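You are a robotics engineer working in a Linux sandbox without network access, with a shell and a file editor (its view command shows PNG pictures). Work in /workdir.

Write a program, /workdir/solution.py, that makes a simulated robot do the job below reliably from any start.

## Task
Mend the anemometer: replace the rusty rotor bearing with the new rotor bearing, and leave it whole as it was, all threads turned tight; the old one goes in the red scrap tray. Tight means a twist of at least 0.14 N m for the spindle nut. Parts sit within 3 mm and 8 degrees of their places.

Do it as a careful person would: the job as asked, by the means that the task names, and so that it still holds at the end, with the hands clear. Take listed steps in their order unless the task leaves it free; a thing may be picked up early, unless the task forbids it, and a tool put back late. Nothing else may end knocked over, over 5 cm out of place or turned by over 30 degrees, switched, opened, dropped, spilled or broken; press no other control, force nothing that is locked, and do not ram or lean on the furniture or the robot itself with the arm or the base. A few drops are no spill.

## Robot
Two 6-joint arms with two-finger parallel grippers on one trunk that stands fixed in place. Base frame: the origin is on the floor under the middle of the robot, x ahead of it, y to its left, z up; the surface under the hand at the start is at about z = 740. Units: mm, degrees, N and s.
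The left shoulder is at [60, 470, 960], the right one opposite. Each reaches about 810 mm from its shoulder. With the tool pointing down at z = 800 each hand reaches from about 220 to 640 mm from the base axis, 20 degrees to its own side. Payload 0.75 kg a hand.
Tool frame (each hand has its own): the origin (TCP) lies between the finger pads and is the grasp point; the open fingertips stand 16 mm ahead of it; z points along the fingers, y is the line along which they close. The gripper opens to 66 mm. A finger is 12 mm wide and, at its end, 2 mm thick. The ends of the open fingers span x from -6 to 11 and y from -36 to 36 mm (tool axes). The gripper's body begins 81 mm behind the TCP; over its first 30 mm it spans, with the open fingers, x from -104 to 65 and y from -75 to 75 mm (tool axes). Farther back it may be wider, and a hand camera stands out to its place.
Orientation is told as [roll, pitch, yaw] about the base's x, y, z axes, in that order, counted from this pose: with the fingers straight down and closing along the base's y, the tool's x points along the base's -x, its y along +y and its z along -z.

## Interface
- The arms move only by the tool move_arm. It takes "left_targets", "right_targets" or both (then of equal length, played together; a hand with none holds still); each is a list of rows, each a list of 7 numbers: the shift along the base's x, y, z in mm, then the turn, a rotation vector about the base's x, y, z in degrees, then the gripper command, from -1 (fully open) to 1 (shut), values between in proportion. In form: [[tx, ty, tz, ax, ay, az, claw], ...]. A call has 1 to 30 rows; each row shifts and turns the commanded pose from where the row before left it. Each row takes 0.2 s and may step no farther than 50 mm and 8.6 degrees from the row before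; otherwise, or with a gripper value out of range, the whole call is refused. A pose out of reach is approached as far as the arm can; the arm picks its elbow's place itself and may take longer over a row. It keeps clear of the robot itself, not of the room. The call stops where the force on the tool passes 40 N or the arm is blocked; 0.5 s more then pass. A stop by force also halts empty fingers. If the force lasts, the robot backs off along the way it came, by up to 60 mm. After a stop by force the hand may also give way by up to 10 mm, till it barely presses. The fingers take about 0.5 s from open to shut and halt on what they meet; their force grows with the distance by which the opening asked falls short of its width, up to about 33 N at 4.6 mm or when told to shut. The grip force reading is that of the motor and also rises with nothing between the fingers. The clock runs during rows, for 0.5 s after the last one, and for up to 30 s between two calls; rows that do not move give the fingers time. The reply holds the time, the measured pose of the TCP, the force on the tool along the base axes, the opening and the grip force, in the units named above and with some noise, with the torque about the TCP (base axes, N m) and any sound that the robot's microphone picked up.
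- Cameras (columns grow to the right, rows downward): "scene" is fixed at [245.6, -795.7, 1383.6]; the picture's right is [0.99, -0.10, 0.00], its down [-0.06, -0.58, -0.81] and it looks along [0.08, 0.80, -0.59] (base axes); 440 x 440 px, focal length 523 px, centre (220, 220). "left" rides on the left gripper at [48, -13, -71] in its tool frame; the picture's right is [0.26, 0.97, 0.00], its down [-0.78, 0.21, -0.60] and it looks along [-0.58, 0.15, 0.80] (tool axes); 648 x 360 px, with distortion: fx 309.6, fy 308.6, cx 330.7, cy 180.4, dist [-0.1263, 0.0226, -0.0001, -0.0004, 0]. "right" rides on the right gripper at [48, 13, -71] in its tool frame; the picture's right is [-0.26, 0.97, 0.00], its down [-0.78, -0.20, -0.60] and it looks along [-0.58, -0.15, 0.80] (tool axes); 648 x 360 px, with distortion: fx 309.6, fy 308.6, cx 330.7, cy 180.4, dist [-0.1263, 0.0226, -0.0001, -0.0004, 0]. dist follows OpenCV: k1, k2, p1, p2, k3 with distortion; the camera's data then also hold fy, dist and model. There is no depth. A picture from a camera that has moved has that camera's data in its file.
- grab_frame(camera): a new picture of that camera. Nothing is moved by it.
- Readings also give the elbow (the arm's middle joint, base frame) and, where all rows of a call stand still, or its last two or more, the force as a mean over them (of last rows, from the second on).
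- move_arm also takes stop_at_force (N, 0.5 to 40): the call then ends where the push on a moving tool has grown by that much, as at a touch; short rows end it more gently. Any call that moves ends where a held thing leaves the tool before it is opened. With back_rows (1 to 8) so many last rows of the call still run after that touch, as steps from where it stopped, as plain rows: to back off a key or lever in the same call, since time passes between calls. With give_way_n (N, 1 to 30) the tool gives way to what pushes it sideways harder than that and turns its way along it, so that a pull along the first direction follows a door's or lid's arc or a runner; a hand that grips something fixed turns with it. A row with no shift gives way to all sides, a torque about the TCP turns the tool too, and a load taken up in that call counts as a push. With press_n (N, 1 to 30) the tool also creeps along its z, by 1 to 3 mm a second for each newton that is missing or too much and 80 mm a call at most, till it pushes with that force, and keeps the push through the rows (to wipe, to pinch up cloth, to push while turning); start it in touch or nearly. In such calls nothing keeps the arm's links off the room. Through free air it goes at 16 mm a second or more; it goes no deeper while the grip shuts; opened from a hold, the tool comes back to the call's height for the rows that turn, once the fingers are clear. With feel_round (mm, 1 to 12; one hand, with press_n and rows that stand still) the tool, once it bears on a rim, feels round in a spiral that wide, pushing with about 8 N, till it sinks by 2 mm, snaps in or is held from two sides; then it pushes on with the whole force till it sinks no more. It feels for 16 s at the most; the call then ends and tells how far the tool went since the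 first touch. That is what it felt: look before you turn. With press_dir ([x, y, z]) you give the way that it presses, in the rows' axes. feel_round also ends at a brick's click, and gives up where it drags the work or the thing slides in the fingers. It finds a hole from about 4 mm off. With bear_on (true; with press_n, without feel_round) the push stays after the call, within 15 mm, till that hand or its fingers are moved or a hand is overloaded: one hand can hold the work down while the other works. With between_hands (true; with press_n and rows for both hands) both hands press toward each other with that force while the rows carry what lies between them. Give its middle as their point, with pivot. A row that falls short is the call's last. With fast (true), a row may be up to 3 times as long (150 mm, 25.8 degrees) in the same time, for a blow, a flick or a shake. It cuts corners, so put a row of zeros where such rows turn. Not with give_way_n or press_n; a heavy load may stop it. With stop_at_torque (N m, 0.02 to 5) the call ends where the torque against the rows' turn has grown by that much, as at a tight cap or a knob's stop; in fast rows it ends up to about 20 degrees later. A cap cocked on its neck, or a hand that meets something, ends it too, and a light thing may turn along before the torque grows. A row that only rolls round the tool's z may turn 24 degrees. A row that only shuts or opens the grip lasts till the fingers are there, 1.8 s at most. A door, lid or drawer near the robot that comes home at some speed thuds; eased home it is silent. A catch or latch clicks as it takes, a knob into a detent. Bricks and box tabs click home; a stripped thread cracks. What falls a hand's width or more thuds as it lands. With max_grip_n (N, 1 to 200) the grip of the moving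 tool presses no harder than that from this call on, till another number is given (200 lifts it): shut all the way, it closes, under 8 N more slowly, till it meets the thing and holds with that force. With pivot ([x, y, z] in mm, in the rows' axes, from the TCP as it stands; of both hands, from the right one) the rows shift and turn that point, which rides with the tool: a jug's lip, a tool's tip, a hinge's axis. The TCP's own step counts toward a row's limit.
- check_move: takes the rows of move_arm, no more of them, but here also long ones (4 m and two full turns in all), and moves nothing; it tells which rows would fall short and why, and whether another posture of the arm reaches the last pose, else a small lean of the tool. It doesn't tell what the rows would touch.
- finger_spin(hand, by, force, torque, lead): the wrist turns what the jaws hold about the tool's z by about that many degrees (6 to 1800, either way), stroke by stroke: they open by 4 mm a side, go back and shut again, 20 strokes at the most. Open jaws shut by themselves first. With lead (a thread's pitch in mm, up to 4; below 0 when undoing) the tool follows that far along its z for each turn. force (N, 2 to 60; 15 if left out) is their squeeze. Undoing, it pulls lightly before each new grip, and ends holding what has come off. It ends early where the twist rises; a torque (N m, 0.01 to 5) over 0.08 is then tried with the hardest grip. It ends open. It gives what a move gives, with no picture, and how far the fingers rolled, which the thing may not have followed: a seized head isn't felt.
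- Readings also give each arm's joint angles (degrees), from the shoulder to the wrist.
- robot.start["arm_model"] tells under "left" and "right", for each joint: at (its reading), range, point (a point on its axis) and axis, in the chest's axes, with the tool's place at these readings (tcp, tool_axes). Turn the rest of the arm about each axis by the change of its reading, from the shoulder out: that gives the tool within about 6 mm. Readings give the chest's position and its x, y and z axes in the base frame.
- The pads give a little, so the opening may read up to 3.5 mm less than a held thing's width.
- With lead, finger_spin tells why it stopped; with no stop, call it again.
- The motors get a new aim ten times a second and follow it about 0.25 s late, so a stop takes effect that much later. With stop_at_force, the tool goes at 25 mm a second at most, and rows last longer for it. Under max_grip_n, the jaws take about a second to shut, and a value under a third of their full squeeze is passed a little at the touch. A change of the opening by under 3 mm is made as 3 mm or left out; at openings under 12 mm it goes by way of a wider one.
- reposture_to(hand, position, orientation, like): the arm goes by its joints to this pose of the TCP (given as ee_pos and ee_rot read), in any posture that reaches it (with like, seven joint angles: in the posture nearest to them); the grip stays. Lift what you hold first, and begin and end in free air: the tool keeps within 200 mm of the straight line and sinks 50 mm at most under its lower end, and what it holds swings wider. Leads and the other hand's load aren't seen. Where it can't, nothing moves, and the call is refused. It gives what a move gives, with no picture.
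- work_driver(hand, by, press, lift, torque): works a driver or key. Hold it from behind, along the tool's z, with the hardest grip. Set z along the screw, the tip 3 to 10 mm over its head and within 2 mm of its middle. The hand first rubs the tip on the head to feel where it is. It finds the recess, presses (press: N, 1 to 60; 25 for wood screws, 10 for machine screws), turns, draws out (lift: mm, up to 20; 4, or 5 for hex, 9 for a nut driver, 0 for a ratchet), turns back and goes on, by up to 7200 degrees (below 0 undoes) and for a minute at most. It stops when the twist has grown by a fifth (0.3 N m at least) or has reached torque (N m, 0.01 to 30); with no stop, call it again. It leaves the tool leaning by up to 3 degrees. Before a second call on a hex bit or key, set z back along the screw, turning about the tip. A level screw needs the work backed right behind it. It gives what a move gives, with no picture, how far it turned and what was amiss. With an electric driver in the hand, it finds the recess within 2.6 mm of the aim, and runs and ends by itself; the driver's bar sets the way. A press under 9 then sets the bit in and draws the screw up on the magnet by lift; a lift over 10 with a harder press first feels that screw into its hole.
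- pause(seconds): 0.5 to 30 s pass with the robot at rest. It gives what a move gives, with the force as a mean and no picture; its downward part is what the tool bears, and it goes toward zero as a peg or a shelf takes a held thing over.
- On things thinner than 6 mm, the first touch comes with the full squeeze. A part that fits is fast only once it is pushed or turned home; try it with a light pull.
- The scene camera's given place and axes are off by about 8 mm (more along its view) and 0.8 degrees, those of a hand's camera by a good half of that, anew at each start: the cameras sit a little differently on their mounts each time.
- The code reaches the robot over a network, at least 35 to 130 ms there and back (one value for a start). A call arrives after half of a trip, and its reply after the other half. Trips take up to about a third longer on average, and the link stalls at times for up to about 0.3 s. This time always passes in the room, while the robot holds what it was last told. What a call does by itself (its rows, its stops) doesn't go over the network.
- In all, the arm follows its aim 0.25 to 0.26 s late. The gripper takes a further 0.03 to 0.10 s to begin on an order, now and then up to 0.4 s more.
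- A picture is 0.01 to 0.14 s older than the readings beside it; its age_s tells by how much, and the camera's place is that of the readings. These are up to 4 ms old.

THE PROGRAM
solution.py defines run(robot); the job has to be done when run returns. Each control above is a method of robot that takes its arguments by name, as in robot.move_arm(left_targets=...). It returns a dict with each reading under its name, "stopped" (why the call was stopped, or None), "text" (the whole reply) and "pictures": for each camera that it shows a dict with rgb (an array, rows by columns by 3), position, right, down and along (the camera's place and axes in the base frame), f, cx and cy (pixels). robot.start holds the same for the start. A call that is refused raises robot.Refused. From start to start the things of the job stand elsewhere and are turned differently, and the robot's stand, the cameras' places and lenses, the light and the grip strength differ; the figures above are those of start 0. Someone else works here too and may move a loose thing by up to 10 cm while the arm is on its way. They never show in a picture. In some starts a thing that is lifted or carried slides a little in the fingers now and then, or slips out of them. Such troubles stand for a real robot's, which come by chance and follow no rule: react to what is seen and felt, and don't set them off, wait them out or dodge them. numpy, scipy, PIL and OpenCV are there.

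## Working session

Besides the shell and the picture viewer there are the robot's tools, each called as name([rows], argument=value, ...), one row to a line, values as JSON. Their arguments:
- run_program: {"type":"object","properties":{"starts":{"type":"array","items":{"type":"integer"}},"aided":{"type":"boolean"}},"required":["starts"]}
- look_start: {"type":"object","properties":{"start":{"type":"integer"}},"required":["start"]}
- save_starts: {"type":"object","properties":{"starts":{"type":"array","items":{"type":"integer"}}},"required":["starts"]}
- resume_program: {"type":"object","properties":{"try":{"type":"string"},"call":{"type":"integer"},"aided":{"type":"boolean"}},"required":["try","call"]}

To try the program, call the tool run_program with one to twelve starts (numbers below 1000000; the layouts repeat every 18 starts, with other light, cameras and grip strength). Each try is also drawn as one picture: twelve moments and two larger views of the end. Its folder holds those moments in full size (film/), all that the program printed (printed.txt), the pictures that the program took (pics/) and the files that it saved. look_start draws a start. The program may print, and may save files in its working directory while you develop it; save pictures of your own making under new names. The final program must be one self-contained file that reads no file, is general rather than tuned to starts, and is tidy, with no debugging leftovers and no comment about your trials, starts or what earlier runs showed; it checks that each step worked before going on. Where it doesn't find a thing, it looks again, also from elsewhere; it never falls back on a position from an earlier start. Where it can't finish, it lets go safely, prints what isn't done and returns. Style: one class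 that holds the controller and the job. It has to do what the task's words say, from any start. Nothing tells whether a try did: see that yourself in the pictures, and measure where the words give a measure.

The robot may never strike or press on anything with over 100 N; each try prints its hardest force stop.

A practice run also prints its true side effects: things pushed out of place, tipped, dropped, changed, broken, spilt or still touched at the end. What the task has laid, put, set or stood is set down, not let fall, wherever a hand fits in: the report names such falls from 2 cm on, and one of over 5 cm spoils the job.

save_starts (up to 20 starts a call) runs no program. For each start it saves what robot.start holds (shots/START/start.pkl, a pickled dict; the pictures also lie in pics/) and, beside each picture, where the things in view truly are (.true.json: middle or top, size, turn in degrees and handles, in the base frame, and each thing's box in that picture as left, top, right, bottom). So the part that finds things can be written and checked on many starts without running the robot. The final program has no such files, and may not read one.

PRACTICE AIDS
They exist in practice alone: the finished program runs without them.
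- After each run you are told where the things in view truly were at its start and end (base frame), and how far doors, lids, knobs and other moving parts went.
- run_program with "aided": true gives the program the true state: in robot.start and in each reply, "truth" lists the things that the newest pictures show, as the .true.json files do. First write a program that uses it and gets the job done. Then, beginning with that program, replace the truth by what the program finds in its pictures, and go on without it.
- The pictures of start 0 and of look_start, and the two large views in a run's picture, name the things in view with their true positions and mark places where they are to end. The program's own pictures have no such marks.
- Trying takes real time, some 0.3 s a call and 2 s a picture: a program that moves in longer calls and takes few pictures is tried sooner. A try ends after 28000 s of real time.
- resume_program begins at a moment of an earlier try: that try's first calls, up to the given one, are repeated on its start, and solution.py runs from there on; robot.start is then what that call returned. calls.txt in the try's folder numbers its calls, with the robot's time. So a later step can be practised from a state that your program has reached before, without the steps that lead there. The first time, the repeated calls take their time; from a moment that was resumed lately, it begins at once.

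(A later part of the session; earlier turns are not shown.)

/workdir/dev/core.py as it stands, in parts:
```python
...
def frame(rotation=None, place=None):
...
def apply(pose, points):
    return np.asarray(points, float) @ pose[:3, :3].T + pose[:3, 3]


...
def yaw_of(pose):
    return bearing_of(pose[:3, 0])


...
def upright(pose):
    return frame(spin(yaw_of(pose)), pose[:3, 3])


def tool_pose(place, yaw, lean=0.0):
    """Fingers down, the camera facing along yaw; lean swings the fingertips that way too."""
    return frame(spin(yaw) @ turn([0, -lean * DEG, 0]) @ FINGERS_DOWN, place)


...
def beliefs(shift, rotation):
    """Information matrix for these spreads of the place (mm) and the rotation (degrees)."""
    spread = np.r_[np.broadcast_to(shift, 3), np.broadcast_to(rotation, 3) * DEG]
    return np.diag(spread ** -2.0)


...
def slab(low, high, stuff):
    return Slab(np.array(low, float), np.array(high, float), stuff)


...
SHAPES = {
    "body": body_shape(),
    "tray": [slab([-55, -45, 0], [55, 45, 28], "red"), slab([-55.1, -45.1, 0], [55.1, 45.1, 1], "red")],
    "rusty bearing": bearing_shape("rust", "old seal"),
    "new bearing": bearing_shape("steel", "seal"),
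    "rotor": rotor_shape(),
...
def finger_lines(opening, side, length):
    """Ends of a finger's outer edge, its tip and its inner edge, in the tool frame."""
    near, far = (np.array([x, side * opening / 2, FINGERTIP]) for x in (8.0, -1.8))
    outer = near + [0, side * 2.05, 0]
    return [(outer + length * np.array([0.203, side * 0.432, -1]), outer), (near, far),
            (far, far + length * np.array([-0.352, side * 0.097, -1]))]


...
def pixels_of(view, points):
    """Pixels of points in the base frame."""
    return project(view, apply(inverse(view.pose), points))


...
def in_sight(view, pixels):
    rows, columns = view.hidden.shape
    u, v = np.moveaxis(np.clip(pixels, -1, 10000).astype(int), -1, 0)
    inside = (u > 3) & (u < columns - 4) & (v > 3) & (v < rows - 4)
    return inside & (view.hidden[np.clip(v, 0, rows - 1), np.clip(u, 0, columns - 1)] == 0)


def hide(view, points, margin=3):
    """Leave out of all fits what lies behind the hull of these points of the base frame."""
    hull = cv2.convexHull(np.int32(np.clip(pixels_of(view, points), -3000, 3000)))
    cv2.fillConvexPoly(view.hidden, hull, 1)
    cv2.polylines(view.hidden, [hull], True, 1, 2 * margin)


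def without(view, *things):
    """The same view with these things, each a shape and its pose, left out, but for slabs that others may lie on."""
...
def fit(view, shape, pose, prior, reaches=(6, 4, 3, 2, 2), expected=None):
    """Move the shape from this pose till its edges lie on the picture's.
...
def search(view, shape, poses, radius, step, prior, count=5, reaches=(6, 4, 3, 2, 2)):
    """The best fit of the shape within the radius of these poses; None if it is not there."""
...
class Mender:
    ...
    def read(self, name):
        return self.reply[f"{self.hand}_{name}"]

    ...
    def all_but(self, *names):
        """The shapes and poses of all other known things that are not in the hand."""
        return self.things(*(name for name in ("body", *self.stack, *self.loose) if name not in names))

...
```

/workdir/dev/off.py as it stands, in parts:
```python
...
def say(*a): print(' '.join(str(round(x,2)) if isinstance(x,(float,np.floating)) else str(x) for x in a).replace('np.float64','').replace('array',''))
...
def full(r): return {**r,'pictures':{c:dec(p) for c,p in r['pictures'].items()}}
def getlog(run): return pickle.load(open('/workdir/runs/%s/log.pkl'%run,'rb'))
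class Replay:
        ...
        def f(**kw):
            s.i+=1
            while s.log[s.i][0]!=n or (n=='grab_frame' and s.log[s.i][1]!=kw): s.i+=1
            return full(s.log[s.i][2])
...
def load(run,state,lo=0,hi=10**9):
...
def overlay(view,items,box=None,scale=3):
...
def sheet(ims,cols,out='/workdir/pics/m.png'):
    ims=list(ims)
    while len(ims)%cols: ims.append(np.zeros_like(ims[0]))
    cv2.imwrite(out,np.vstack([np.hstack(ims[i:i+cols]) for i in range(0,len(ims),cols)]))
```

View /workdir/runs/046_start0/film.png

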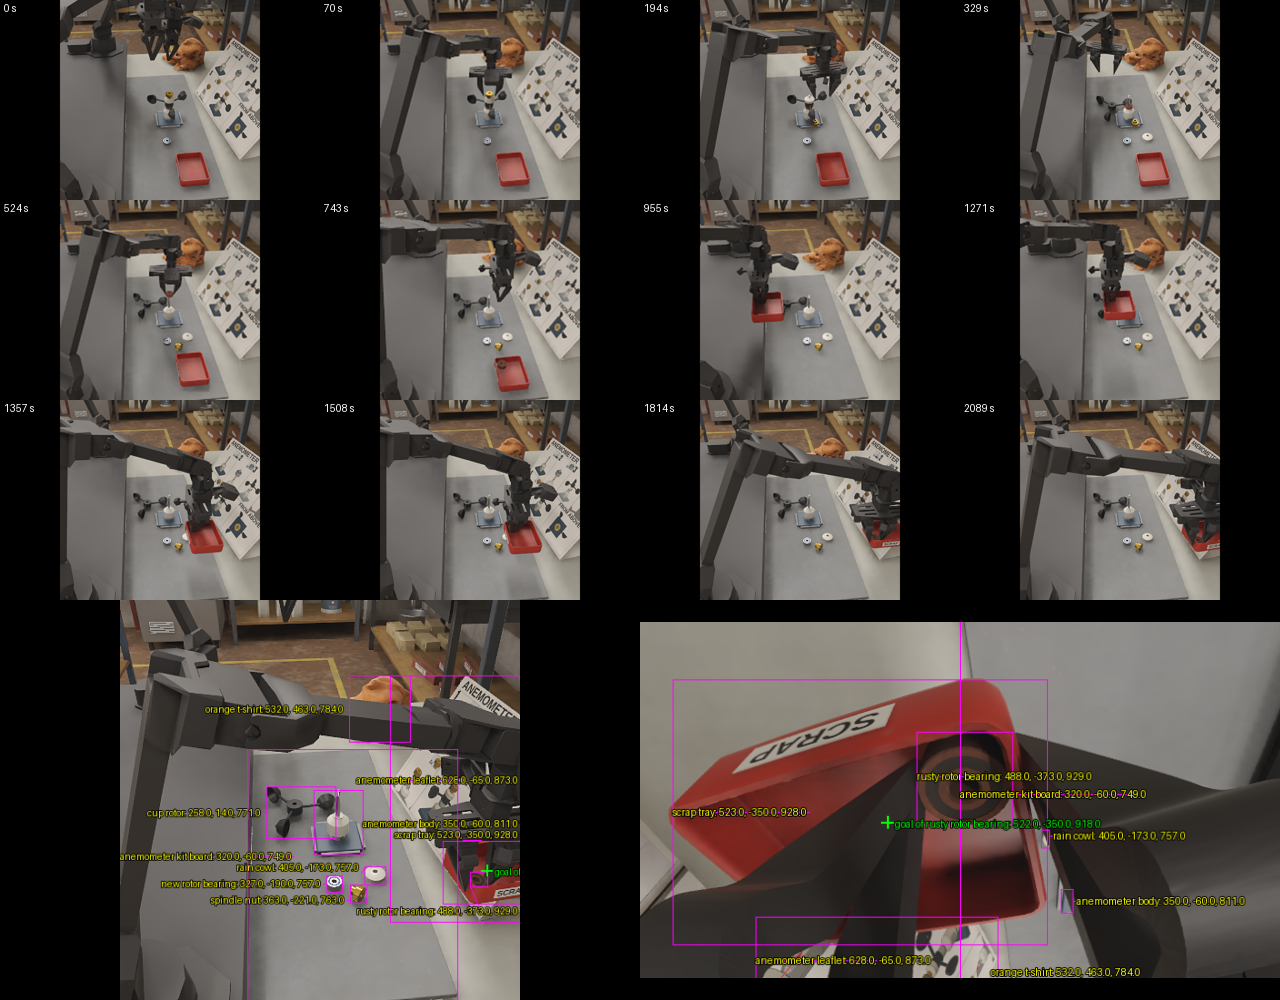

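```bash
cd /workdir/dev; grep -n "loose tray" ../runs/046_start0/dbg.txt | head -5 | cut -c1-150; cat > t39.py <<'E'
from off import *
run='046_start0'
m,views=load(run,run+'/state_drop4',373,420)
say(m.loose['tray'][:3,3],yaw_of(m.loose['tray']),m.body[:3,3])
log=getlog(run)
for i,(n,kw,r) in enumerate(log[:430]):
    for t in r.get('truth',[]):
        if 'tray' in t['name'] and (i<3 or i>360): say(i,n,t['centre'],t.get('yaw'),t.get('size'))
ims=[overlay(v,[(SHAPES['tray'],m.loose['tray'])],scale=1) for v in views]
say([v.i for v in views])
sheet(ims[:8],2)
E
python3 t39.py
```

```text
20:  loose tray 252 board 0.95 0.65 [  29.16 -269.1    -0.55] tilt 0 to -70
21:  loose tray 12 board 0.95 0.65 [  29.16 -269.11   -0.56] tilt 0 to -71
333:  loose tray 168 board 0.87 0.47 [  39.67 -227.64   -1.26] tilt 0 to -51
334:  loose tray 12 board 0.80 0.41 [  39.67 -243.69   -1.28] tilt 0 to -30
382:  loose tray 480 board 0.77 0.63 [ 136.26 -312.95    0.19] tilt 0 to 115
[ 397.85 -295.97  749.71] 89.24 [361.39 -67.78 750.97]Traceback (most recent call last):
  File "/workdir/dev/t39.py", line 8, in <module>
    if 'tray' in t['name'] and (i<3 or i>360): say(i,n,t['centre'],t.get('yaw'),t.get('size'))
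                                                       ~^^^^^^^^^^
KeyError: 'centre'
```

View /workdir/pics/m.png

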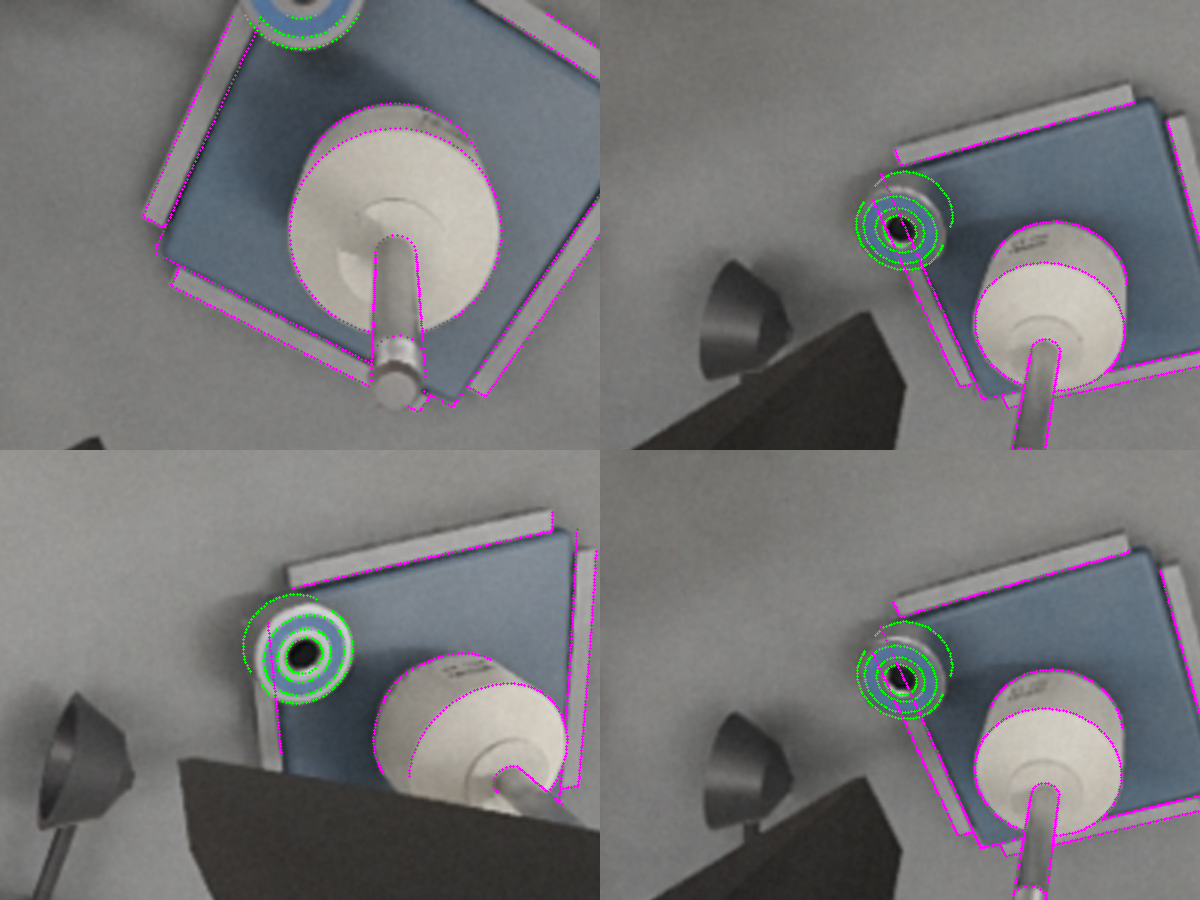

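```bash
cd /workdir/dev; sed -n 325,340p ../runs/046_start0/dbg.txt | cut -c1-170; cat > t39.py <<'E'
from off import *
run='046_start0'
m,views=load(run,run+'/state_drop4',355,385)
m0,_=load(run,run+'/state_ready',0,0)
say(m.loose['tray'][:3,3],yaw_of(m.loose['tray']),m0.loose['tray'][:3,3],yaw_of(m0.loose['tray']),m.body[:3,3])
log=getlog(run)
for i,(n,kw,r) in enumerate(log[:400]):
    for t in r.get('truth',[]):
        if 'tray' in t['name'] and (i<3 or i>360): say(i,n,{k:v for k,v in t.items() if k not in('name','boxes','box')})
ims=[overlay(v,[(SHAPES['tray'],m.loose['tray']),(SHAPES['tray'],m0.loose['tray'])],scale=1) for v in views]
say([v.i for v in views])
sheet(ims[:8],2)
E
python3 t39.py | cut -c1-220
```

```text
  held rusty bearing 0.93 0.76 [-0.   -0.   -0.   -0.03 -0.01 -0.  ] [ 1.94 -0.03 20.43] lean -1.38
  body 0.89 0.58 [ 0.47  0.44 -0.41 -0.27  0.    0.14]
  lift -0.41 pull 1.27 tight True
    nudge 5 h 124.76 miss [-0.16  0.11 -0.69  1.05] F [ 0.9  0.  -3.1]
  held rusty bearing 0.92 0.76 [ 0.01 -0.01  0.01 -0.03 -0.01 -0.  ] [ 1.95 -0.02 20.42] lean -1.37
  body 0.92 0.58 [ 0.36  0.43 -0.16 -0.25 -0.03  0.07]
  lift -0.16 pull 1.47 tight True
  held rusty bearing 0.87 0.76 [-0.02 -0.02 -0.03 -0.07  0.03  0.  ] [ 1.94 -0.   20.45] lean -1.4
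  loose tray 168 board 0.87 0.47 [  39.67 -227.64   -1.26] tilt 0 to -51
  loose tray 12 board 0.80 0.41 [  39.67 -243.69   -1.28] tilt 0 to -30
DROP rusty bearing #373 [ 389.1  -331.03  896.61]
   T rusty rotor bearing [367.0, -288.0, 761.0] yaw -175.0 tilt 0 [754.0, 768.0]
KEEP drop4 call 375
SETBACK dropped
   T new rotor bearing [327.0, -190.0, 757.0] yaw -45.0 tilt 0 [750.0, 764.0]
   T cup rotor [258.0, 14.0, 771.0] yaw -114.0 tilt 0 [750.0, 792.0]
[ 397.85 -295.97  749.71] 89.24 [ 387.89 -336.56  750.58] -0.85 [361.39 -67.78 750.97]
0 start {'top': [390.0, -320.0, 754.0], 'size': [98.0, 78.0], 'yaw': -90.0}
0 start {'centre': [390.0, -320.0, 764.0], 'size': [110.0, 90.0, 28.0], 'yaw': -90.0, 'tilt': 0, 'foot_top_z': [750.0, 778.0]}
1 move_arm {'top': [390.0, -320.0, 754.0], 'size': [98.0, 78.0], 'yaw': -90.0}
1 move_arm {'centre': [390.0, -320.0, 764.0], 'size': [110.0, 90.0, 28.0], 'yaw': -90.0, 'tilt': 0, 'foot_top_z': [750.0, 778.0]}
2 move_arm {'top': [390.0, -320.0, 754.0], 'size': [98.0, 78.0], 'yaw': -90.0}
2 move_arm {'centre': [390.0, -320.0, 764.0], 'size': [110.0, 90.0, 28.0], 'yaw': -90.0, 'tilt': 0, 'foot_top_z': [750.0, 778.0]}
361 move_arm {'top': [390.0, -320.0, 754.0], 'size': [98.0, 78.0], 'yaw': -90.0}
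361 move_arm {'centre': [390.0, -320.0, 764.0], 'size': [110.0, 90.0, 28.0], 'yaw': -90.0, 'tilt': 0, 'foot_top_z': [750.0, 778.0]}
362 pause {'top': [390.0, -320.0, 754.0], 'size': [98.0, 78.0], 'yaw': -90.0}
362 pause {'centre': [390.0, -320.0, 764.0], 'size': [110.0, 90.0, 28.0], 'yaw': -90.0, 'tilt': 0, 'foot_top_z': [750.0, 778.0]}
363 grab_frame {'top': [390.0, -320.0, 754.0], 'size': [98.0, 78.0], 'yaw': -90.0}
363 grab_frame {'centre': [390.0, -320.0, 764.0], 'size': [110.0, 90.0, 28.0], 'yaw': -90.0, 'tilt': 0, 'foot_top_z': [750.0, 778.0]}
364 move_arm {'top': [390.0, -320.0, 754.0], 'size': [98.0, 78.0], 'yaw': -90.0}
364 move_arm {'centre': [390.0, -320.0, 764.0], 'size': [110.0, 90.0, 28.0], 'yaw': -90.0, 'tilt': 0, 'foot_top_z': [750.0, 778.0]}
365 pause {'top': [390.0, -320.0, 754.0], 'size': [98.0, 78.0], 'yaw': -90.0}
365 pause {'centre': [390.0, -320.0, 764.0], 'size': [110.0, 90.0, 28.0], 'yaw': -90.0, 'tilt': 0, 'foot_top_z': [750.0, 778.0]}
366 grab_frame {'top': [390.0, -320.0, 754.0], 'size': [98.0, 78.0], 'yaw': -90.0}
366 grab_frame {'centre': [390.0, -320.0, 764.0], 'size': [110.0, 90.0, 28.0], 'yaw': -90.0, 'tilt': 0, 'foot_top_z': [750.0, 778.0]}
367 move_arm {'top': [390.0, -320.0, 754.0], 'size': [98.0, 78.0], 'yaw': -90.0}
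367 move_arm {'centre': [390.0, -320.0, 764.0], 'size': [110.0, 90.0, 28.0], 'yaw': -90.0, 'tilt': 0, 'foot_top_z': [750.0, 778.0]}
368 pause {'top': [390.0, -320.0, 754.0], 'size': [98.0, 78.0], 'yaw': -90.0}
368 pause {'centre': [390.0, -320.0, 764.0], 'size': [110.0, 90.0, 28.0], 'yaw': -90.0, 'tilt': 0, 'foot_top_z': [750.0, 778.0]}
369 grab_frame {'top': [390.0, -320.0, 754.0], 'size': [98.0, 78.0], 'yaw': -90.0}
369 grab_frame {'centre': [390.0, -320.0, 764.0], 'size': [110.0, 90.0, 28.0], 'yaw': -90.0, 'tilt': 0, 'foot_top_z': [750.0, 778.0]}
370 move_arm {'top': [390.0, -320.0, 754.0], 'size': [98.0, 78.0], 'yaw': -90.0}
370 move_arm {'centre': [390.0, -320.0, 764.0], 'size': [110.0, 90.0, 28.0], 'yaw': -90.0, 'tilt': 0, 'foot_top_z': [750.0, 778.0]}
371 pause {'top': [390.0, -320.0, 754.0], 'size': [98.0, 78.0], 'yaw': -90.0}
371 pause {'centre': [390.0, -320.0, 764.0], 'size': [110.0, 90.0, 28.0], 'yaw': -90.0, 'tilt': 0, 'foot_top_z': [750.0, 778.0]}
372 grab_frame {'top': [390.0, -320.0, 754.0], 'size': [98.0, 78.0], 'yaw': -90.0}
372 grab_frame {'centre': [390.0, -320.0, 764.0], 'size': [110.0, 90.0, 28.0], 'yaw': -90.0, 'tilt': 0, 'foot_top_z': [750.0, 778.0]}
373 move_arm {'top': [388.0, -317.0, 754.0], 'size': [98.0, 78.0], 'yaw': -91.0}
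373 move_arm {'centre': [388.0, -317.0, 764.0], 'size': [110.0, 90.0, 28.0], 'yaw': -91.0, 'tilt': 0, 'foot_top_z': [750.0, 778.0]}
374 pause {'top': [388.0, -317.0, 754.0], 'size': [98.0, 78.0], 'yaw': -91.0}
374 pause {'centre': [388.0, -317.0, 764.0], 'size': [110.0, 90.0, 28.0], 'yaw': -91.0, 'tilt': 0, 'foot_top_z': [750.0, 778.0]}
375 grab_frame {'top': [388.0, -317.0, 754.0], 'size': [98.0, 78.0], 'yaw': -91.0}
375 grab_frame {'centre': [388.0, -317.0, 764.0], 'size': [110.0, 90.0, 28.0], 'yaw': -91.0, 'tilt': 0, 'foot_top_z': [750.0, 778.0]}
376 grab_frame {'top': [388.0, -317.0, 754.0], 'size': [98.0, 78.0], 'yaw': -91.0}
376 grab_frame {'centre': [388.0, -317.0, 764.0], 'size': [110.0, 90.0, 28.0], 'yaw': -91.0, 'tilt': 0, 'foot_top_z': [750.0, 778.0]}
377 move_arm {'top': [388.0, -317.0, 754.0], 'size': [98.0, 78.0], 'yaw': -91.0}
377 move_arm {'centre': [388.0, -317.0, 764.0], 'size': [110.0, 90.0, 28.0], 'yaw': -91.0, 'tilt': 0, 'foot_top_z': [750.0, 778.0]}
378 move_arm {'top': [388.0, -317.0, 754.0], 'size': [98.0, 78.0], 'yaw': -91.0}
378 move_arm {'centre': [388.0, -317.0, 764.0], 'size': [110.0, 90.0, 28.0], 'yaw': -91.0, 'tilt': 0, 'foot_top_z': [750.0, 778.0]}
379 move_arm {'top': [388.0, -317.0, 754.0], 'size': [98.0, 78.0], 'yaw': -91.0}
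379 move_arm {'centre': [388.0, -317.0, 764.0], 'size': [110.0, 90.0, 28.0], 'yaw': -91.0, 'tilt': 0, 'foot_top_z': [750.0, 778.0]}
380 reposture_to {'top': [388.0, -317.0, 754.0], 'size': [98.0, 78.0], 'yaw': -91.0}
380 reposture_to {'centre': [388.0, -317.0, 764.0], 'size': [110.0, 90.0, 28.0], 'yaw': -91.0, 'tilt': 0, 'foot_top_z': [750.0, 778.0]}
381 move_arm {'top': [388.0, -317.0, 754.0], 'size': [98.0, 78.0], 'yaw': -91.0}
381 move_arm {'centre': [388.0, -317.0, 764.0], 'size': [110.0, 90.0, 28.0], 'yaw': -91.0, 'tilt': 0, 'foot_top_z': [750.0, 778.0]}
382 pause {'top': [388.0, -317.0, 754.0], 'size': [98.0, 78.0], 'yaw': -91.0}
382 pause {'centre': [388.0, -317.0, 764.0], 'size': [110.0, 90.0, 28.0], 'yaw': -91.0, 'tilt': 0, 'foot_top_z': [750.0, 778.0]}
383 grab_frame {'top': [388.0, -317.0, 754.0], 'size': [98.0, 78.0], 'yaw': -91.0}
383 grab_frame {'centre': [388.0, -317.0, 764.0], 'size': [110.0, 90.0, 28.0], 'yaw': -91.0, 'tilt': 0, 'foot_top_z': [750.0, 778.0]}
384 move_arm {'top': [388.0, -317.0, 754.0], 'size': [98.0, 78.0], 'yaw': -91.0}
384 move_arm {'centre': [388.0, -317.0, 764.0], 'size': [110.0, 90.0, 28.0], 'yaw': -91.0, 'tilt': 0, 'foot_top_z': [750.0, 778.0]}
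385 move_arm {'top': [388.0, -317.0, 754.0], 'size': [98.0, 78.0], 'yaw': -91.0}
385 move_arm {'centre': [388.0, -317.0, 764.0], 'size': [110.0, 90.0, 28.0], 'yaw': -91.0, 'tilt': 0, 'foot_top_z': [750.0, 778.0]}
386 pause {'top': [388.0, -317.0, 754.0], 'size': [98.0, 78.0], 'yaw': -91.0}
386 pause {'centre': [388.0, -317.0, 764.0], 'size': [110.0, 90.0, 28.0], 'yaw': -91.0, 'tilt': 0, 'foot_top_z': [750.0, 778.0]}
387 grab_frame {'top': [388.0, -317.0, 754.0], 'size': [98.0, 78.0], 'yaw': -91.0}
387 grab_frame {'centre': [388.0, -317.0, 764.0], 'size': [110.0, 90.0, 28.0], 'yaw': -91.0, 'tilt': 0, 'foot_top_z': [750.0, 778.0]}
388 move_arm {'top': [388.0, -308.0, 781.0], 'size': [98.0, 78.0], 'yaw': -91.0}
388 move_arm {'centre': [388.0, -303.0, 789.0], 'size': [110.0, 90.0, 28.0], 'yaw': -91.0, 'tilt': 30, 'foot_top_z': [750.0, 829.0]}
389 move_arm {'top': [388.0, -318.0, 754.0], 'size': [98.0, 78.0], 'yaw': -91.0}
389 move_arm {'centre': [388.0, -318.0, 764.0], 'size': [110.0, 90.0, 28.0], 'yaw': -91.0, 'tilt': 0, 'foot_top_z': [750.0, 778.0]}
390 move_arm {'top': [388.0, -318.0, 754.0], 'size': [98.0, 78.0], 'yaw': -91.0}
390 move_arm {'centre': [388.0, -318.0, 764.0], 'size': [110.0, 90.0, 28.0], 'yaw': -91.0, 'tilt': 0, 'foot_top_z': [750.0, 778.0]}
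391 move_arm {'top': [388.0, -318.0, 754.0], 'size': [98.0, 78.0], 'yaw': -91.0}
391 move_arm {'centre': [388.0, -318.0, 764.0], 'size': [110.0, 90.0, 28.0], 'yaw': -91.0, 'tilt': 0, 'foot_top_z': [750.0, 778.0]}
392 move_arm {'top': [388.0, -318.0, 754.0], 'size': [98.0, 78.0], 'yaw': -91.0}
392 move_arm {'centre': [388.0, -318.0, 764.0], 'size': [110.0, 90.0, 28.0], 'yaw': -91.0, 'tilt': 0, 'foot_top_z': [750.0, 778.0]}
393 move_arm {'top': [388.0, -318.0, 754.0], 'size': [98.0, 78.0], 'yaw': -91.0}
393 move_arm {'centre': [388.0, -318.0, 764.0], 'size': [110.0, 90.0, 28.0], 'yaw': -91.0, 'tilt': 0, 'foot_top_z': [750.0, 778.0]}
394 move_arm {'top': [388.0, -318.0, 754.0], 'size': [98.0, 78.0], 'yaw': -91.0}
394 move_arm {'centre': [388.0, -318.0, 764.0], 'size': [110.0, 90.0, 28.0], 'yaw': -91.0, 'tilt': 0, 'foot_top_z': [750.0, 778.0]}
395 move_arm {'top': [388.0, -318.0, 754.0], 'size': [98.0, 78.0], 'yaw': -91.0}
395 move_arm {'centre': [388.0, -318.0, 764.0], 'size': [110.0, 90.0, 28.0], 'yaw': -91.0, 'tilt': 0, 'foot_top_z': [750.0, 778.0]}
396 move_arm {'top': [388.0, -318.0, 754.0], 'size': [98.0, 78.0], 'yaw': -91.0}
396 move_arm {'centre': [388.0, -318.0, 764.0], 'size': [110.0, 90.0, 28.0], 'yaw': -91.0, 'tilt': 0, 'foot_top_z': [750.0, 778.0]}
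397 move_arm {'top': [385.0, -335.0, 754.0], 'size': [98.0, 78.0], 'yaw': -89.0}
397 move_arm {'centre': [385.0, -335.0, 764.0], 'size': [110.0, 90.0, 28.0], 'yaw': -89.0, 'tilt': 0, 'foot_top_z': [750.0, 778.0]}
398 grab_frame {'top': [385.0, -335.0, 754.0], 'size': [98.0, 78.0], 'yaw': -89.0}
398 grab_frame {'centre': [385.0, -335.0, 764.0], 'size': [110.0, 90.0, 28.0], 'yaw': -89.0, 'tilt': 0, 'foot_top_z': [750.0, 778.0]}
399 move_arm {'top': [385.0, -327.0, 779.0], 'size': [98.0, 78.0], 'yaw': -89.0}
399 move_arm {'centre': [385.0, -323.0, 788.0], 'size': [110.0, 90.0, 28.0], 'yaw': -89.0, 'tilt': 28, 'foot_top_z': [750.0, 826.0]}
[359, 363, 366, 369, 372, 383]
```

View /workdir/pics/m.png

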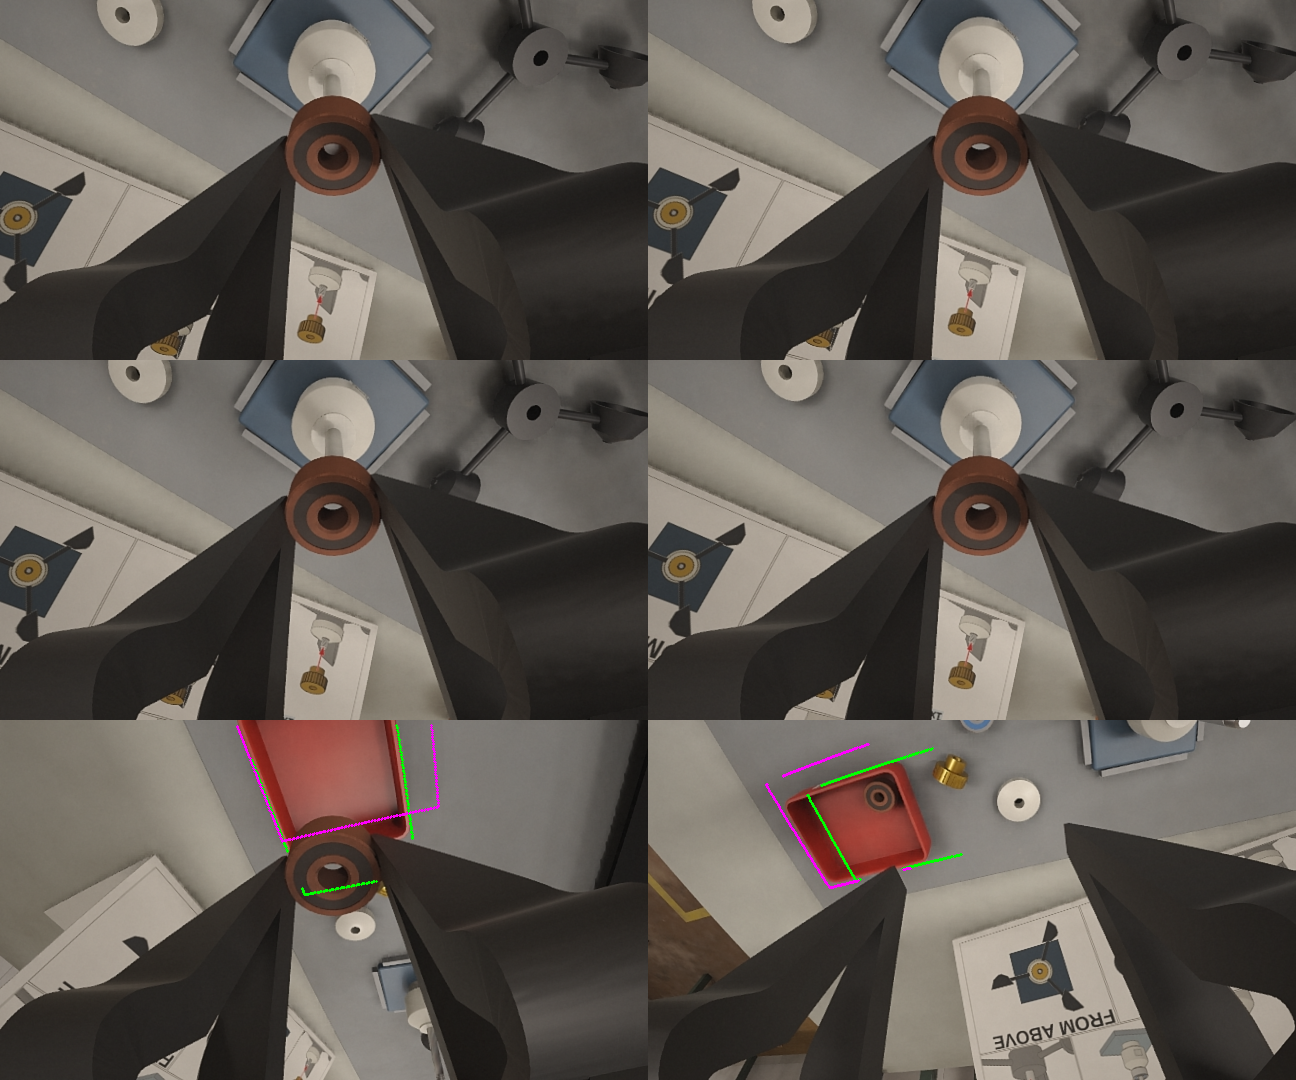

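```bash
cd /workdir/dev; cat > t40.py <<'E'
from off import *
run='046_start0'
m,views=load(run,run+'/state_drop4',371,373)
v=views[0]
grasp=frame(np.diag([1.,-1,-1]),[2,0,20.4])
th=np.radians(np.arange(0,360,6))
for h in (200,230,260):
  print('h',h)
  for back in (20,40,60,80,100):
    row=[]
    for aside in range(-180,181,30):
        tool=tool_pose(np.array([-back,aside,h]),0)
        v.tool=tool; v.pose=tool@m.mount; v.hidden[:]=0
        for side in (-1,1): hide(v,apply(tool,np.vstack(finger_lines(27,side,70))),5)
        w=without(v,(SHAPES['rusty bearing'],tool@grasp))
        r=0
        for R in range(10,140,5):
            pts=np.c_[R*np.cos(th),R*np.sin(th),np.full(len(th),28)]
            if in_sight(w,pixels_of(w,pts)).all(): r=R
            else: break
        row.append(r)
    print(back,row)
E
python3 t40.py; grep -h "loose tray" ../runs/04[346]_*/dbg.txt | cut -c1-90 | head -70
```

```text
h 200
20 [0, 10, 15, 20, 25, 35, 20, 15, 30, 45, 55, 65, 80]
40 [25, 30, 35, 40, 35, 20, 0, 0, 10, 25, 40, 50, 60]
60 [45, 50, 50, 35, 20, 0, 0, 0, 0, 10, 20, 30, 40]
80 [60, 50, 35, 15, 0, 0, 0, 0, 0, 0, 0, 10, 20]
100 [45, 30, 15, 0, 0, 0, 0, 0, 0, 0, 0, 0, 0]
h 230
20 [0, 0, 10, 15, 25, 30, 30, 30, 35, 50, 65, 75, 90]
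40 [20, 25, 30, 35, 45, 30, 15, 0, 20, 35, 45, 60, 70]
60 [40, 45, 50, 45, 30, 15, 0, 0, 0, 15, 30, 40, 50]
80 [60, 60, 45, 30, 15, 0, 0, 0, 0, 0, 10, 20, 30]
100 [60, 45, 25, 10, 0, 0, 0, 0, 0, 0, 0, 0, 15]
h 260
20 [0, 0, 0, 15, 20, 25, 35, 40, 45, 60, 70, 80, 90]
40 [15, 20, 25, 35, 40, 40, 25, 20, 25, 40, 55, 70, 80]
60 [35, 40, 45, 50, 40, 25, 0, 0, 0, 25, 40, 50, 60]
80 [55, 60, 55, 40, 25, 10, 0, 0, 0, 10, 20, 30, 40]
100 [70, 55, 40, 25, 0, 0, 0, 0, 0, 0, 0, 10, 20]
  loose tray 280 board 0.84 1.00 [  22.98 -176.8    -1.93] tilt 0 to -68
  loose tray 14 board 0.84 1.00 [  23.14 -176.86   -2.05] tilt 0 to -57
  loose tray 14 board 0.73 0.65 [  21.98 -176.95   -1.94] tilt 0 to -101
  loose tray 14 board 0.55 0.43 [  26.74 -176.97   -1.99] tilt 0 to -87
  loose tray 280 board 0.95 0.73 [  26.96 -267.85    0.19] tilt 0 to -62
  loose tray 14 board 0.96 0.73 [  26.84 -267.8     0.29] tilt 0 to -64
  loose tray 120 board 0.66 0.39 [  39.91 -265.83   -1.17] tilt 0 to 19
  loose tray 14 board 0.65 0.39 [  39.93 -255.89   -1.21] tilt 0 to -7
  loose tray 14 board 0.55 0.38 [  39.36 -260.14   -1.25] tilt 0 to -120
  loose tray 14 board 0.59 0.39 [  40.08 -260.68   -1.03] tilt 0 to -176
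  loose tray 280 board 0.89 1.00 [  34.61 -166.4    -0.04] tilt 0 to -175
  loose tray 14 board 0.89 1.00 [  34.8  -166.43   -0.18] tilt 0 to 127
  loose tray 14 board 0.63 0.51 [  36.6  -167.57   -1.38] tilt 0 to -51
  loose tray 14 board 0.66 0.46 [  37.01 -167.76   -1.23] tilt 0 to -119
  loose tray 280 board 0.91 0.75 [ -33.7  -240.65   -0.39] tilt 0 to -58
  loose tray 14 board 0.92 0.75 [ -34.03 -240.38   -0.09] tilt 0 to 66
  loose tray 14 board 0.68 0.52 [ -31.69 -243.37   -1.55] tilt 0 to 64
  loose tray 14 board 0.72 0.50 [ -32.36 -240.46   -1.18] tilt 0 to -158
  loose tray 280 board 0.85 1.00 [   9.88 -166.06   -1.71] tilt 0 to -104
  loose tray 14 board 0.85 1.00 [   9.86 -166.06   -1.69] tilt 0 to -106
  loose tray 14 board 0.62 0.49 [   9.4  -165.9    -1.42] tilt 0 to -77
  loose tray 14 board 0.68 0.47 [   9.92 -166.03   -1.46] tilt 0 to 24
  loose tray 280 board 0.81 1.00 [  14.8  -186.69   -3.07] tilt 0 to -82
  loose tray 14 board 0.81 1.00 [  14.77 -186.69   -3.06] tilt 0 to -85
  loose tray 14 board 0.64 0.51 [  13.09 -187.1    -1.56] tilt 0 to -46
  loose tray 14 board 0.67 0.48 [  14.24 -186.48   -2.08] tilt 0 to 4
  loose tray 280 board 0.95 0.69 [  27.04 -267.79    0.26] tilt 0 to -69
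  loose tray 14 board 0.95 0.69 [  27.34 -267.8     0.06] tilt 0 to -27
  loose tray 120 board 0.67 0.42 [  40.68 -227.48   -1.69] tilt 0 to -29
  loose tray 14 board 0.56 0.43 [  40.72 -241.48   -1.72] tilt 0 to -6
  loose tray 120 board 0.65 0.46 [  41.7  -259.76   -1.5 ] tilt 1 to -80
  loose tray 14 board 0.68 0.48 [  45.4  -259.76   -1.51] tilt 1 to -79
  loose tray 14 board 0.56 0.41 [  40.78 -259.96   -1.99] tilt 0 to -49
  loose tray 14 board 0.65 0.44 [  41.47 -260.03   -2.08] tilt 0 to -85
  loose tray 280 board 0.88 1.00 [ -77.67 -189.95    0.08] tilt 0 to -49
  loose tray 14 board 0.88 1.00 [ -77.66 -189.96    0.07] tilt 0 to -48
  loose tray 14 board 0.62 0.47 [ -75.47 -193.65   -2.44] tilt 0 to 55
  loose tray 14 board 0.63 0.42 [ -76.02 -190.55   -2.17] tilt 0 to -54
  loose tray 280 board 0.87 0.76 [ -61.4  -231.72    0.3 ] tilt 0 to 12
  loose tray 14 board 0.87 0.76 [ -61.55 -231.64    0.46] tilt 0 to 25
  loose tray 280 board 0.95 0.69 [  27.8  -269.37   -0.14] tilt 0 to -69
  loose tray 14 board 0.95 0.69 [  27.77 -269.34   -0.12] tilt 0 to -67
  loose tray 120 board 0.69 0.43 [  39.57 -228.7    -0.79] tilt 0 to -27
  loose tray 14 board 0.60 0.42 [  39.6  -242.69   -0.82] tilt 0 to -19
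  loose tray 120 board 0.63 0.48 [  40.45 -259.95   -0.77] tilt 0 to -76
  loose tray 14 board 0.63 0.48 [  40.46 -259.95   -0.76] tilt 0 to -77
  loose tray 14 board 0.57 0.42 [  39.55 -260.06   -1.07] tilt 0 to -95
  loose tray 14 board 0.67 0.43 [  39.88 -260.49   -0.87] tilt 0 to -173
  loose tray 280 board 0.80 0.83 [ -49.36 -199.05   -0.55] tilt 0 to -2
  loose tray 14 board 0.81 0.86 [ -47.03 -200.72   -3.08] tilt 0 to -29
  loose tray 14 board 0.62 0.46 [ -47.32 -202.7    -1.68] tilt 0 to 58
  loose tray 14 board 0.64 0.43 [ -47.92 -199.38   -2.01] tilt 0 to 31
  loose tray 280 board 0.95 0.83 [  27.43 -268.14    0.09] tilt 0 to -65
  loose tray 14 board 0.96 0.83 [  27.17 -268.      0.27] tilt 0 to -76
  loose tray 120 board 0.62 0.42 [  39.88 -263.15   -2.03] tilt 0 to -1
  loose tray 14 board 0.62 0.42 [  39.88 -263.11   -2.04] tilt 0 to -1
  loose tray 14 board 0.58 0.44 [  39.67 -260.29   -2.59] tilt 0 to -54
  loose tray 14 board 0.65 0.45 [  40.21 -260.07   -2.38] tilt 0 to -6
  loose tray 280 board 0.62 0.41 [-147.74 -182.29    0.52] tilt 0 to -8
  loose tray 14 board 0.62 0.41 [-147.74 -182.27    0.54] tilt 0 to -5
  loose tray 14 board 0.57 0.43 [-146.54 -181.34   -2.53] tilt 0 to -1
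  loose tray 14 board 0.55 0.35 [-146.22 -184.18   -2.89] tilt 0 to 64
  loose tray 280 board 0.79 1.00 [  14.68 -186.7    -3.45] tilt 1 to -85
  loose tray 14 board 0.79 1.00 [  14.77 -186.69   -3.48] tilt 1 to -75
  loose tray 14 board 0.63 0.52 [  12.44 -187.19   -1.64] tilt 0 to -62
  loose tray 14 board 0.70 0.52 [  14.46 -186.45   -2.25] tilt 0 to -10
  loose tray 252 board 0.95 0.65 [  29.16 -269.1    -0.55] tilt 0 to -70
  loose tray 12 board 0.95 0.65 [  29.16 -269.11   -0.56] tilt 0 to -71
  loose tray 168 board 0.87 0.47 [  39.67 -227.64   -1.26] tilt 0 to -51
  loose tray 12 board 0.80 0.41 [  39.67 -243.69   -1.28] tilt 0 to -30
```

```bash
cd /workdir/dev; cat > t41.py <<'E'
from off import *
import re,os
ims=[]
for run in ('044_start9','044_start12','043_start3','044_start17'):
    if not os.path.exists('/workdir/runs/%s/state_off_rusty.pkl'%run): print('no',run); continue
    txt=open('/workdir/runs/%s/dbg.txt'%run).read()
    hi=int(re.search(r'KEEP off_rusty call (\d+)',txt).group(1))
    m,views=load(run,run+'/state_off_rusty',hi-40,hi)
    for v in views[-3:-1]:
        t=[t for t in v.truth if 'tray' in t['name'] and 'centre' in t]
        say(run,v.i,m.loose['tray'][:3,3],yaw_of(m.loose['tray']),t and (t[0]['centre'],t[0]['yaw']))
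        ims.append(overlay(v,[(SHAPES['tray'],m.loose['tray'])],scale=1))
sheet(ims,2)
E
python3 t41.py | cut -c1-200
```

```text
044_start9 312 [ 472.23 -239.06  753.95] 96.82 ([463.0, -247.0, 764.0], 96.0)
044_start9 315 [ 472.23 -239.06  753.95] 96.82 ([463.0, -247.0, 764.0], 96.0)
044_start12 308 [ 371.71 -247.63  748.29] 11.25 ([374.0, -251.0, 764.0], -169.0)
044_start12 311 [ 371.71 -247.63  748.29] 11.25 ([374.0, -251.0, 764.0], -169.0)
043_start3 299 [ 482.64 -242.55  750.32] 85.6 ([472.0, -237.0, 764.0], -94.0)
043_start3 302 [ 482.64 -242.55  750.32] 85.6 ([472.0, -237.0, 764.0], -94.0)
044_start17 296 [ 362.79 -264.16  747.2 ] 4.1 ([352.0, -260.0, 764.0], 4.0)
044_start17 299 [ 362.79 -264.16  747.2 ] 4.1 ([352.0, -260.0, 764.0], 4.0)
```

View /workdir/pics/m.png

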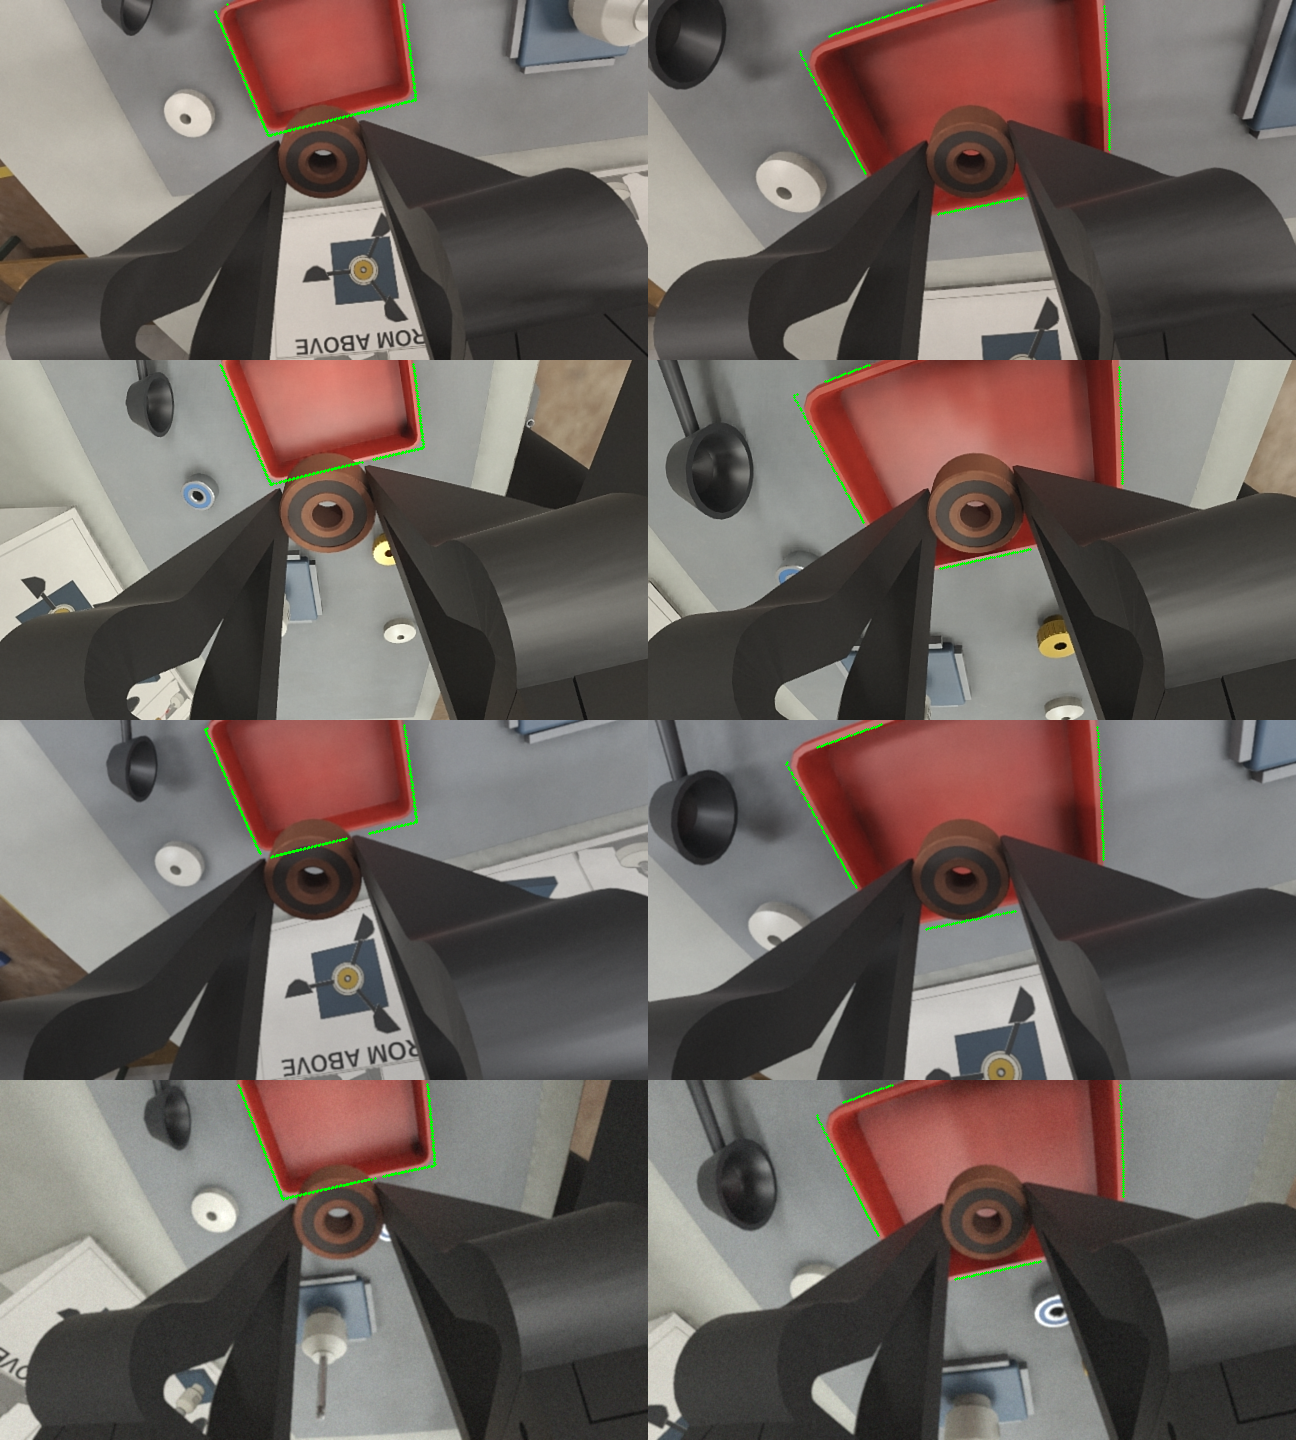

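```bash
cd /workdir/dev; cat > t42.py <<'E'
from off import *
import re,os
sets=[]
for run in ('044_start9','044_start12','043_start3','044_start17','044_start10','044_start15','043_start4','043_start6'):
    if not os.path.exists('/workdir/runs/%s/state_off_rusty.pkl'%run): print('no',run); continue
    txt=open('/workdir/runs/%s/dbg.txt'%run).read()
    hi=int(re.search(r'KEEP off_rusty call (\d+)',txt).group(1))
    m,views=load(run,run+'/state_off_rusty',hi-40,hi)
    for v in views[-3:]:
        v.truth=None
        w=without(v,(SHAPES['rusty bearing'],v.tool@m.grasp),*m.all_but('tray'))
        p=m.loose['tray'].copy(); p[2,3]=m.body[2,3]
        sets.append((w,upright(p)))
for a,b,h in [(55,45,28),(54.5,44.5,28),(54,44,28),(53.5,43.5,28),(54,44,27),(55,45,26),(55,45,25),(54.5,44.5,26.5),(53,43,28)]:
    shape=[slab([-a,-b,0],[a,b,h],'red'),slab([-a-.1,-b-.1,0],[a+.1,b+.1,1],'red')]
    r=[fit(v,shape,p,beliefs([8,8,1.5],[1,1,10]),(10,6,4,3,2,2)) for v,p in sets]
    mt=np.array([f.match for f in r]).reshape(-1,3); dz=np.array([f.pose[2,3]-p[2,3] for f,(v,p) in zip(r,sets)]).reshape(-1,3)
    say((a,b,h),mt.mean(0),mt.min(0),dz.mean(0))
E
python3 t42.py | cut -c1-200
```

```text
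(55, 45, 28) [0.83 0.89 0.89] [0.81 0.79 0.82] [-1.68 -1.7  -1.94]
(54.5, 44.5, 28) [0.84 0.89 0.88] [0.81 0.75 0.79] [-0.1  -0.75 -1.01]
(54, 44, 28) [0.84 0.89 0.91] [0.82 0.79 0.84] [ 1.49  0.3  -0.02]
(53.5, 43.5, 28) [0.84 0.89 0.9 ] [0.82 0.79 0.85] [3.07 1.35 0.9 ]
(54, 44, 27) [0.85 0.89 0.9 ] [0.81 0.78 0.84] [2.38 1.28 0.95]
(55, 45, 26) [0.84 0.88 0.88] [0.81 0.76 0.77] [ 0.09  0.13 -0.03]
(55, 45, 25) [0.84 0.89 0.87] [0.81 0.75 0.79] [1.   1.11 0.98]
(54.5, 44.5, 26.5) [0.84 0.89 0.88] [0.81 0.77 0.81] [1.24 0.7  0.47]
(53, 43, 28) [0.84 0.89 0.9 ] [0.82 0.8  0.85] [4.61 2.42 1.9 ]
```

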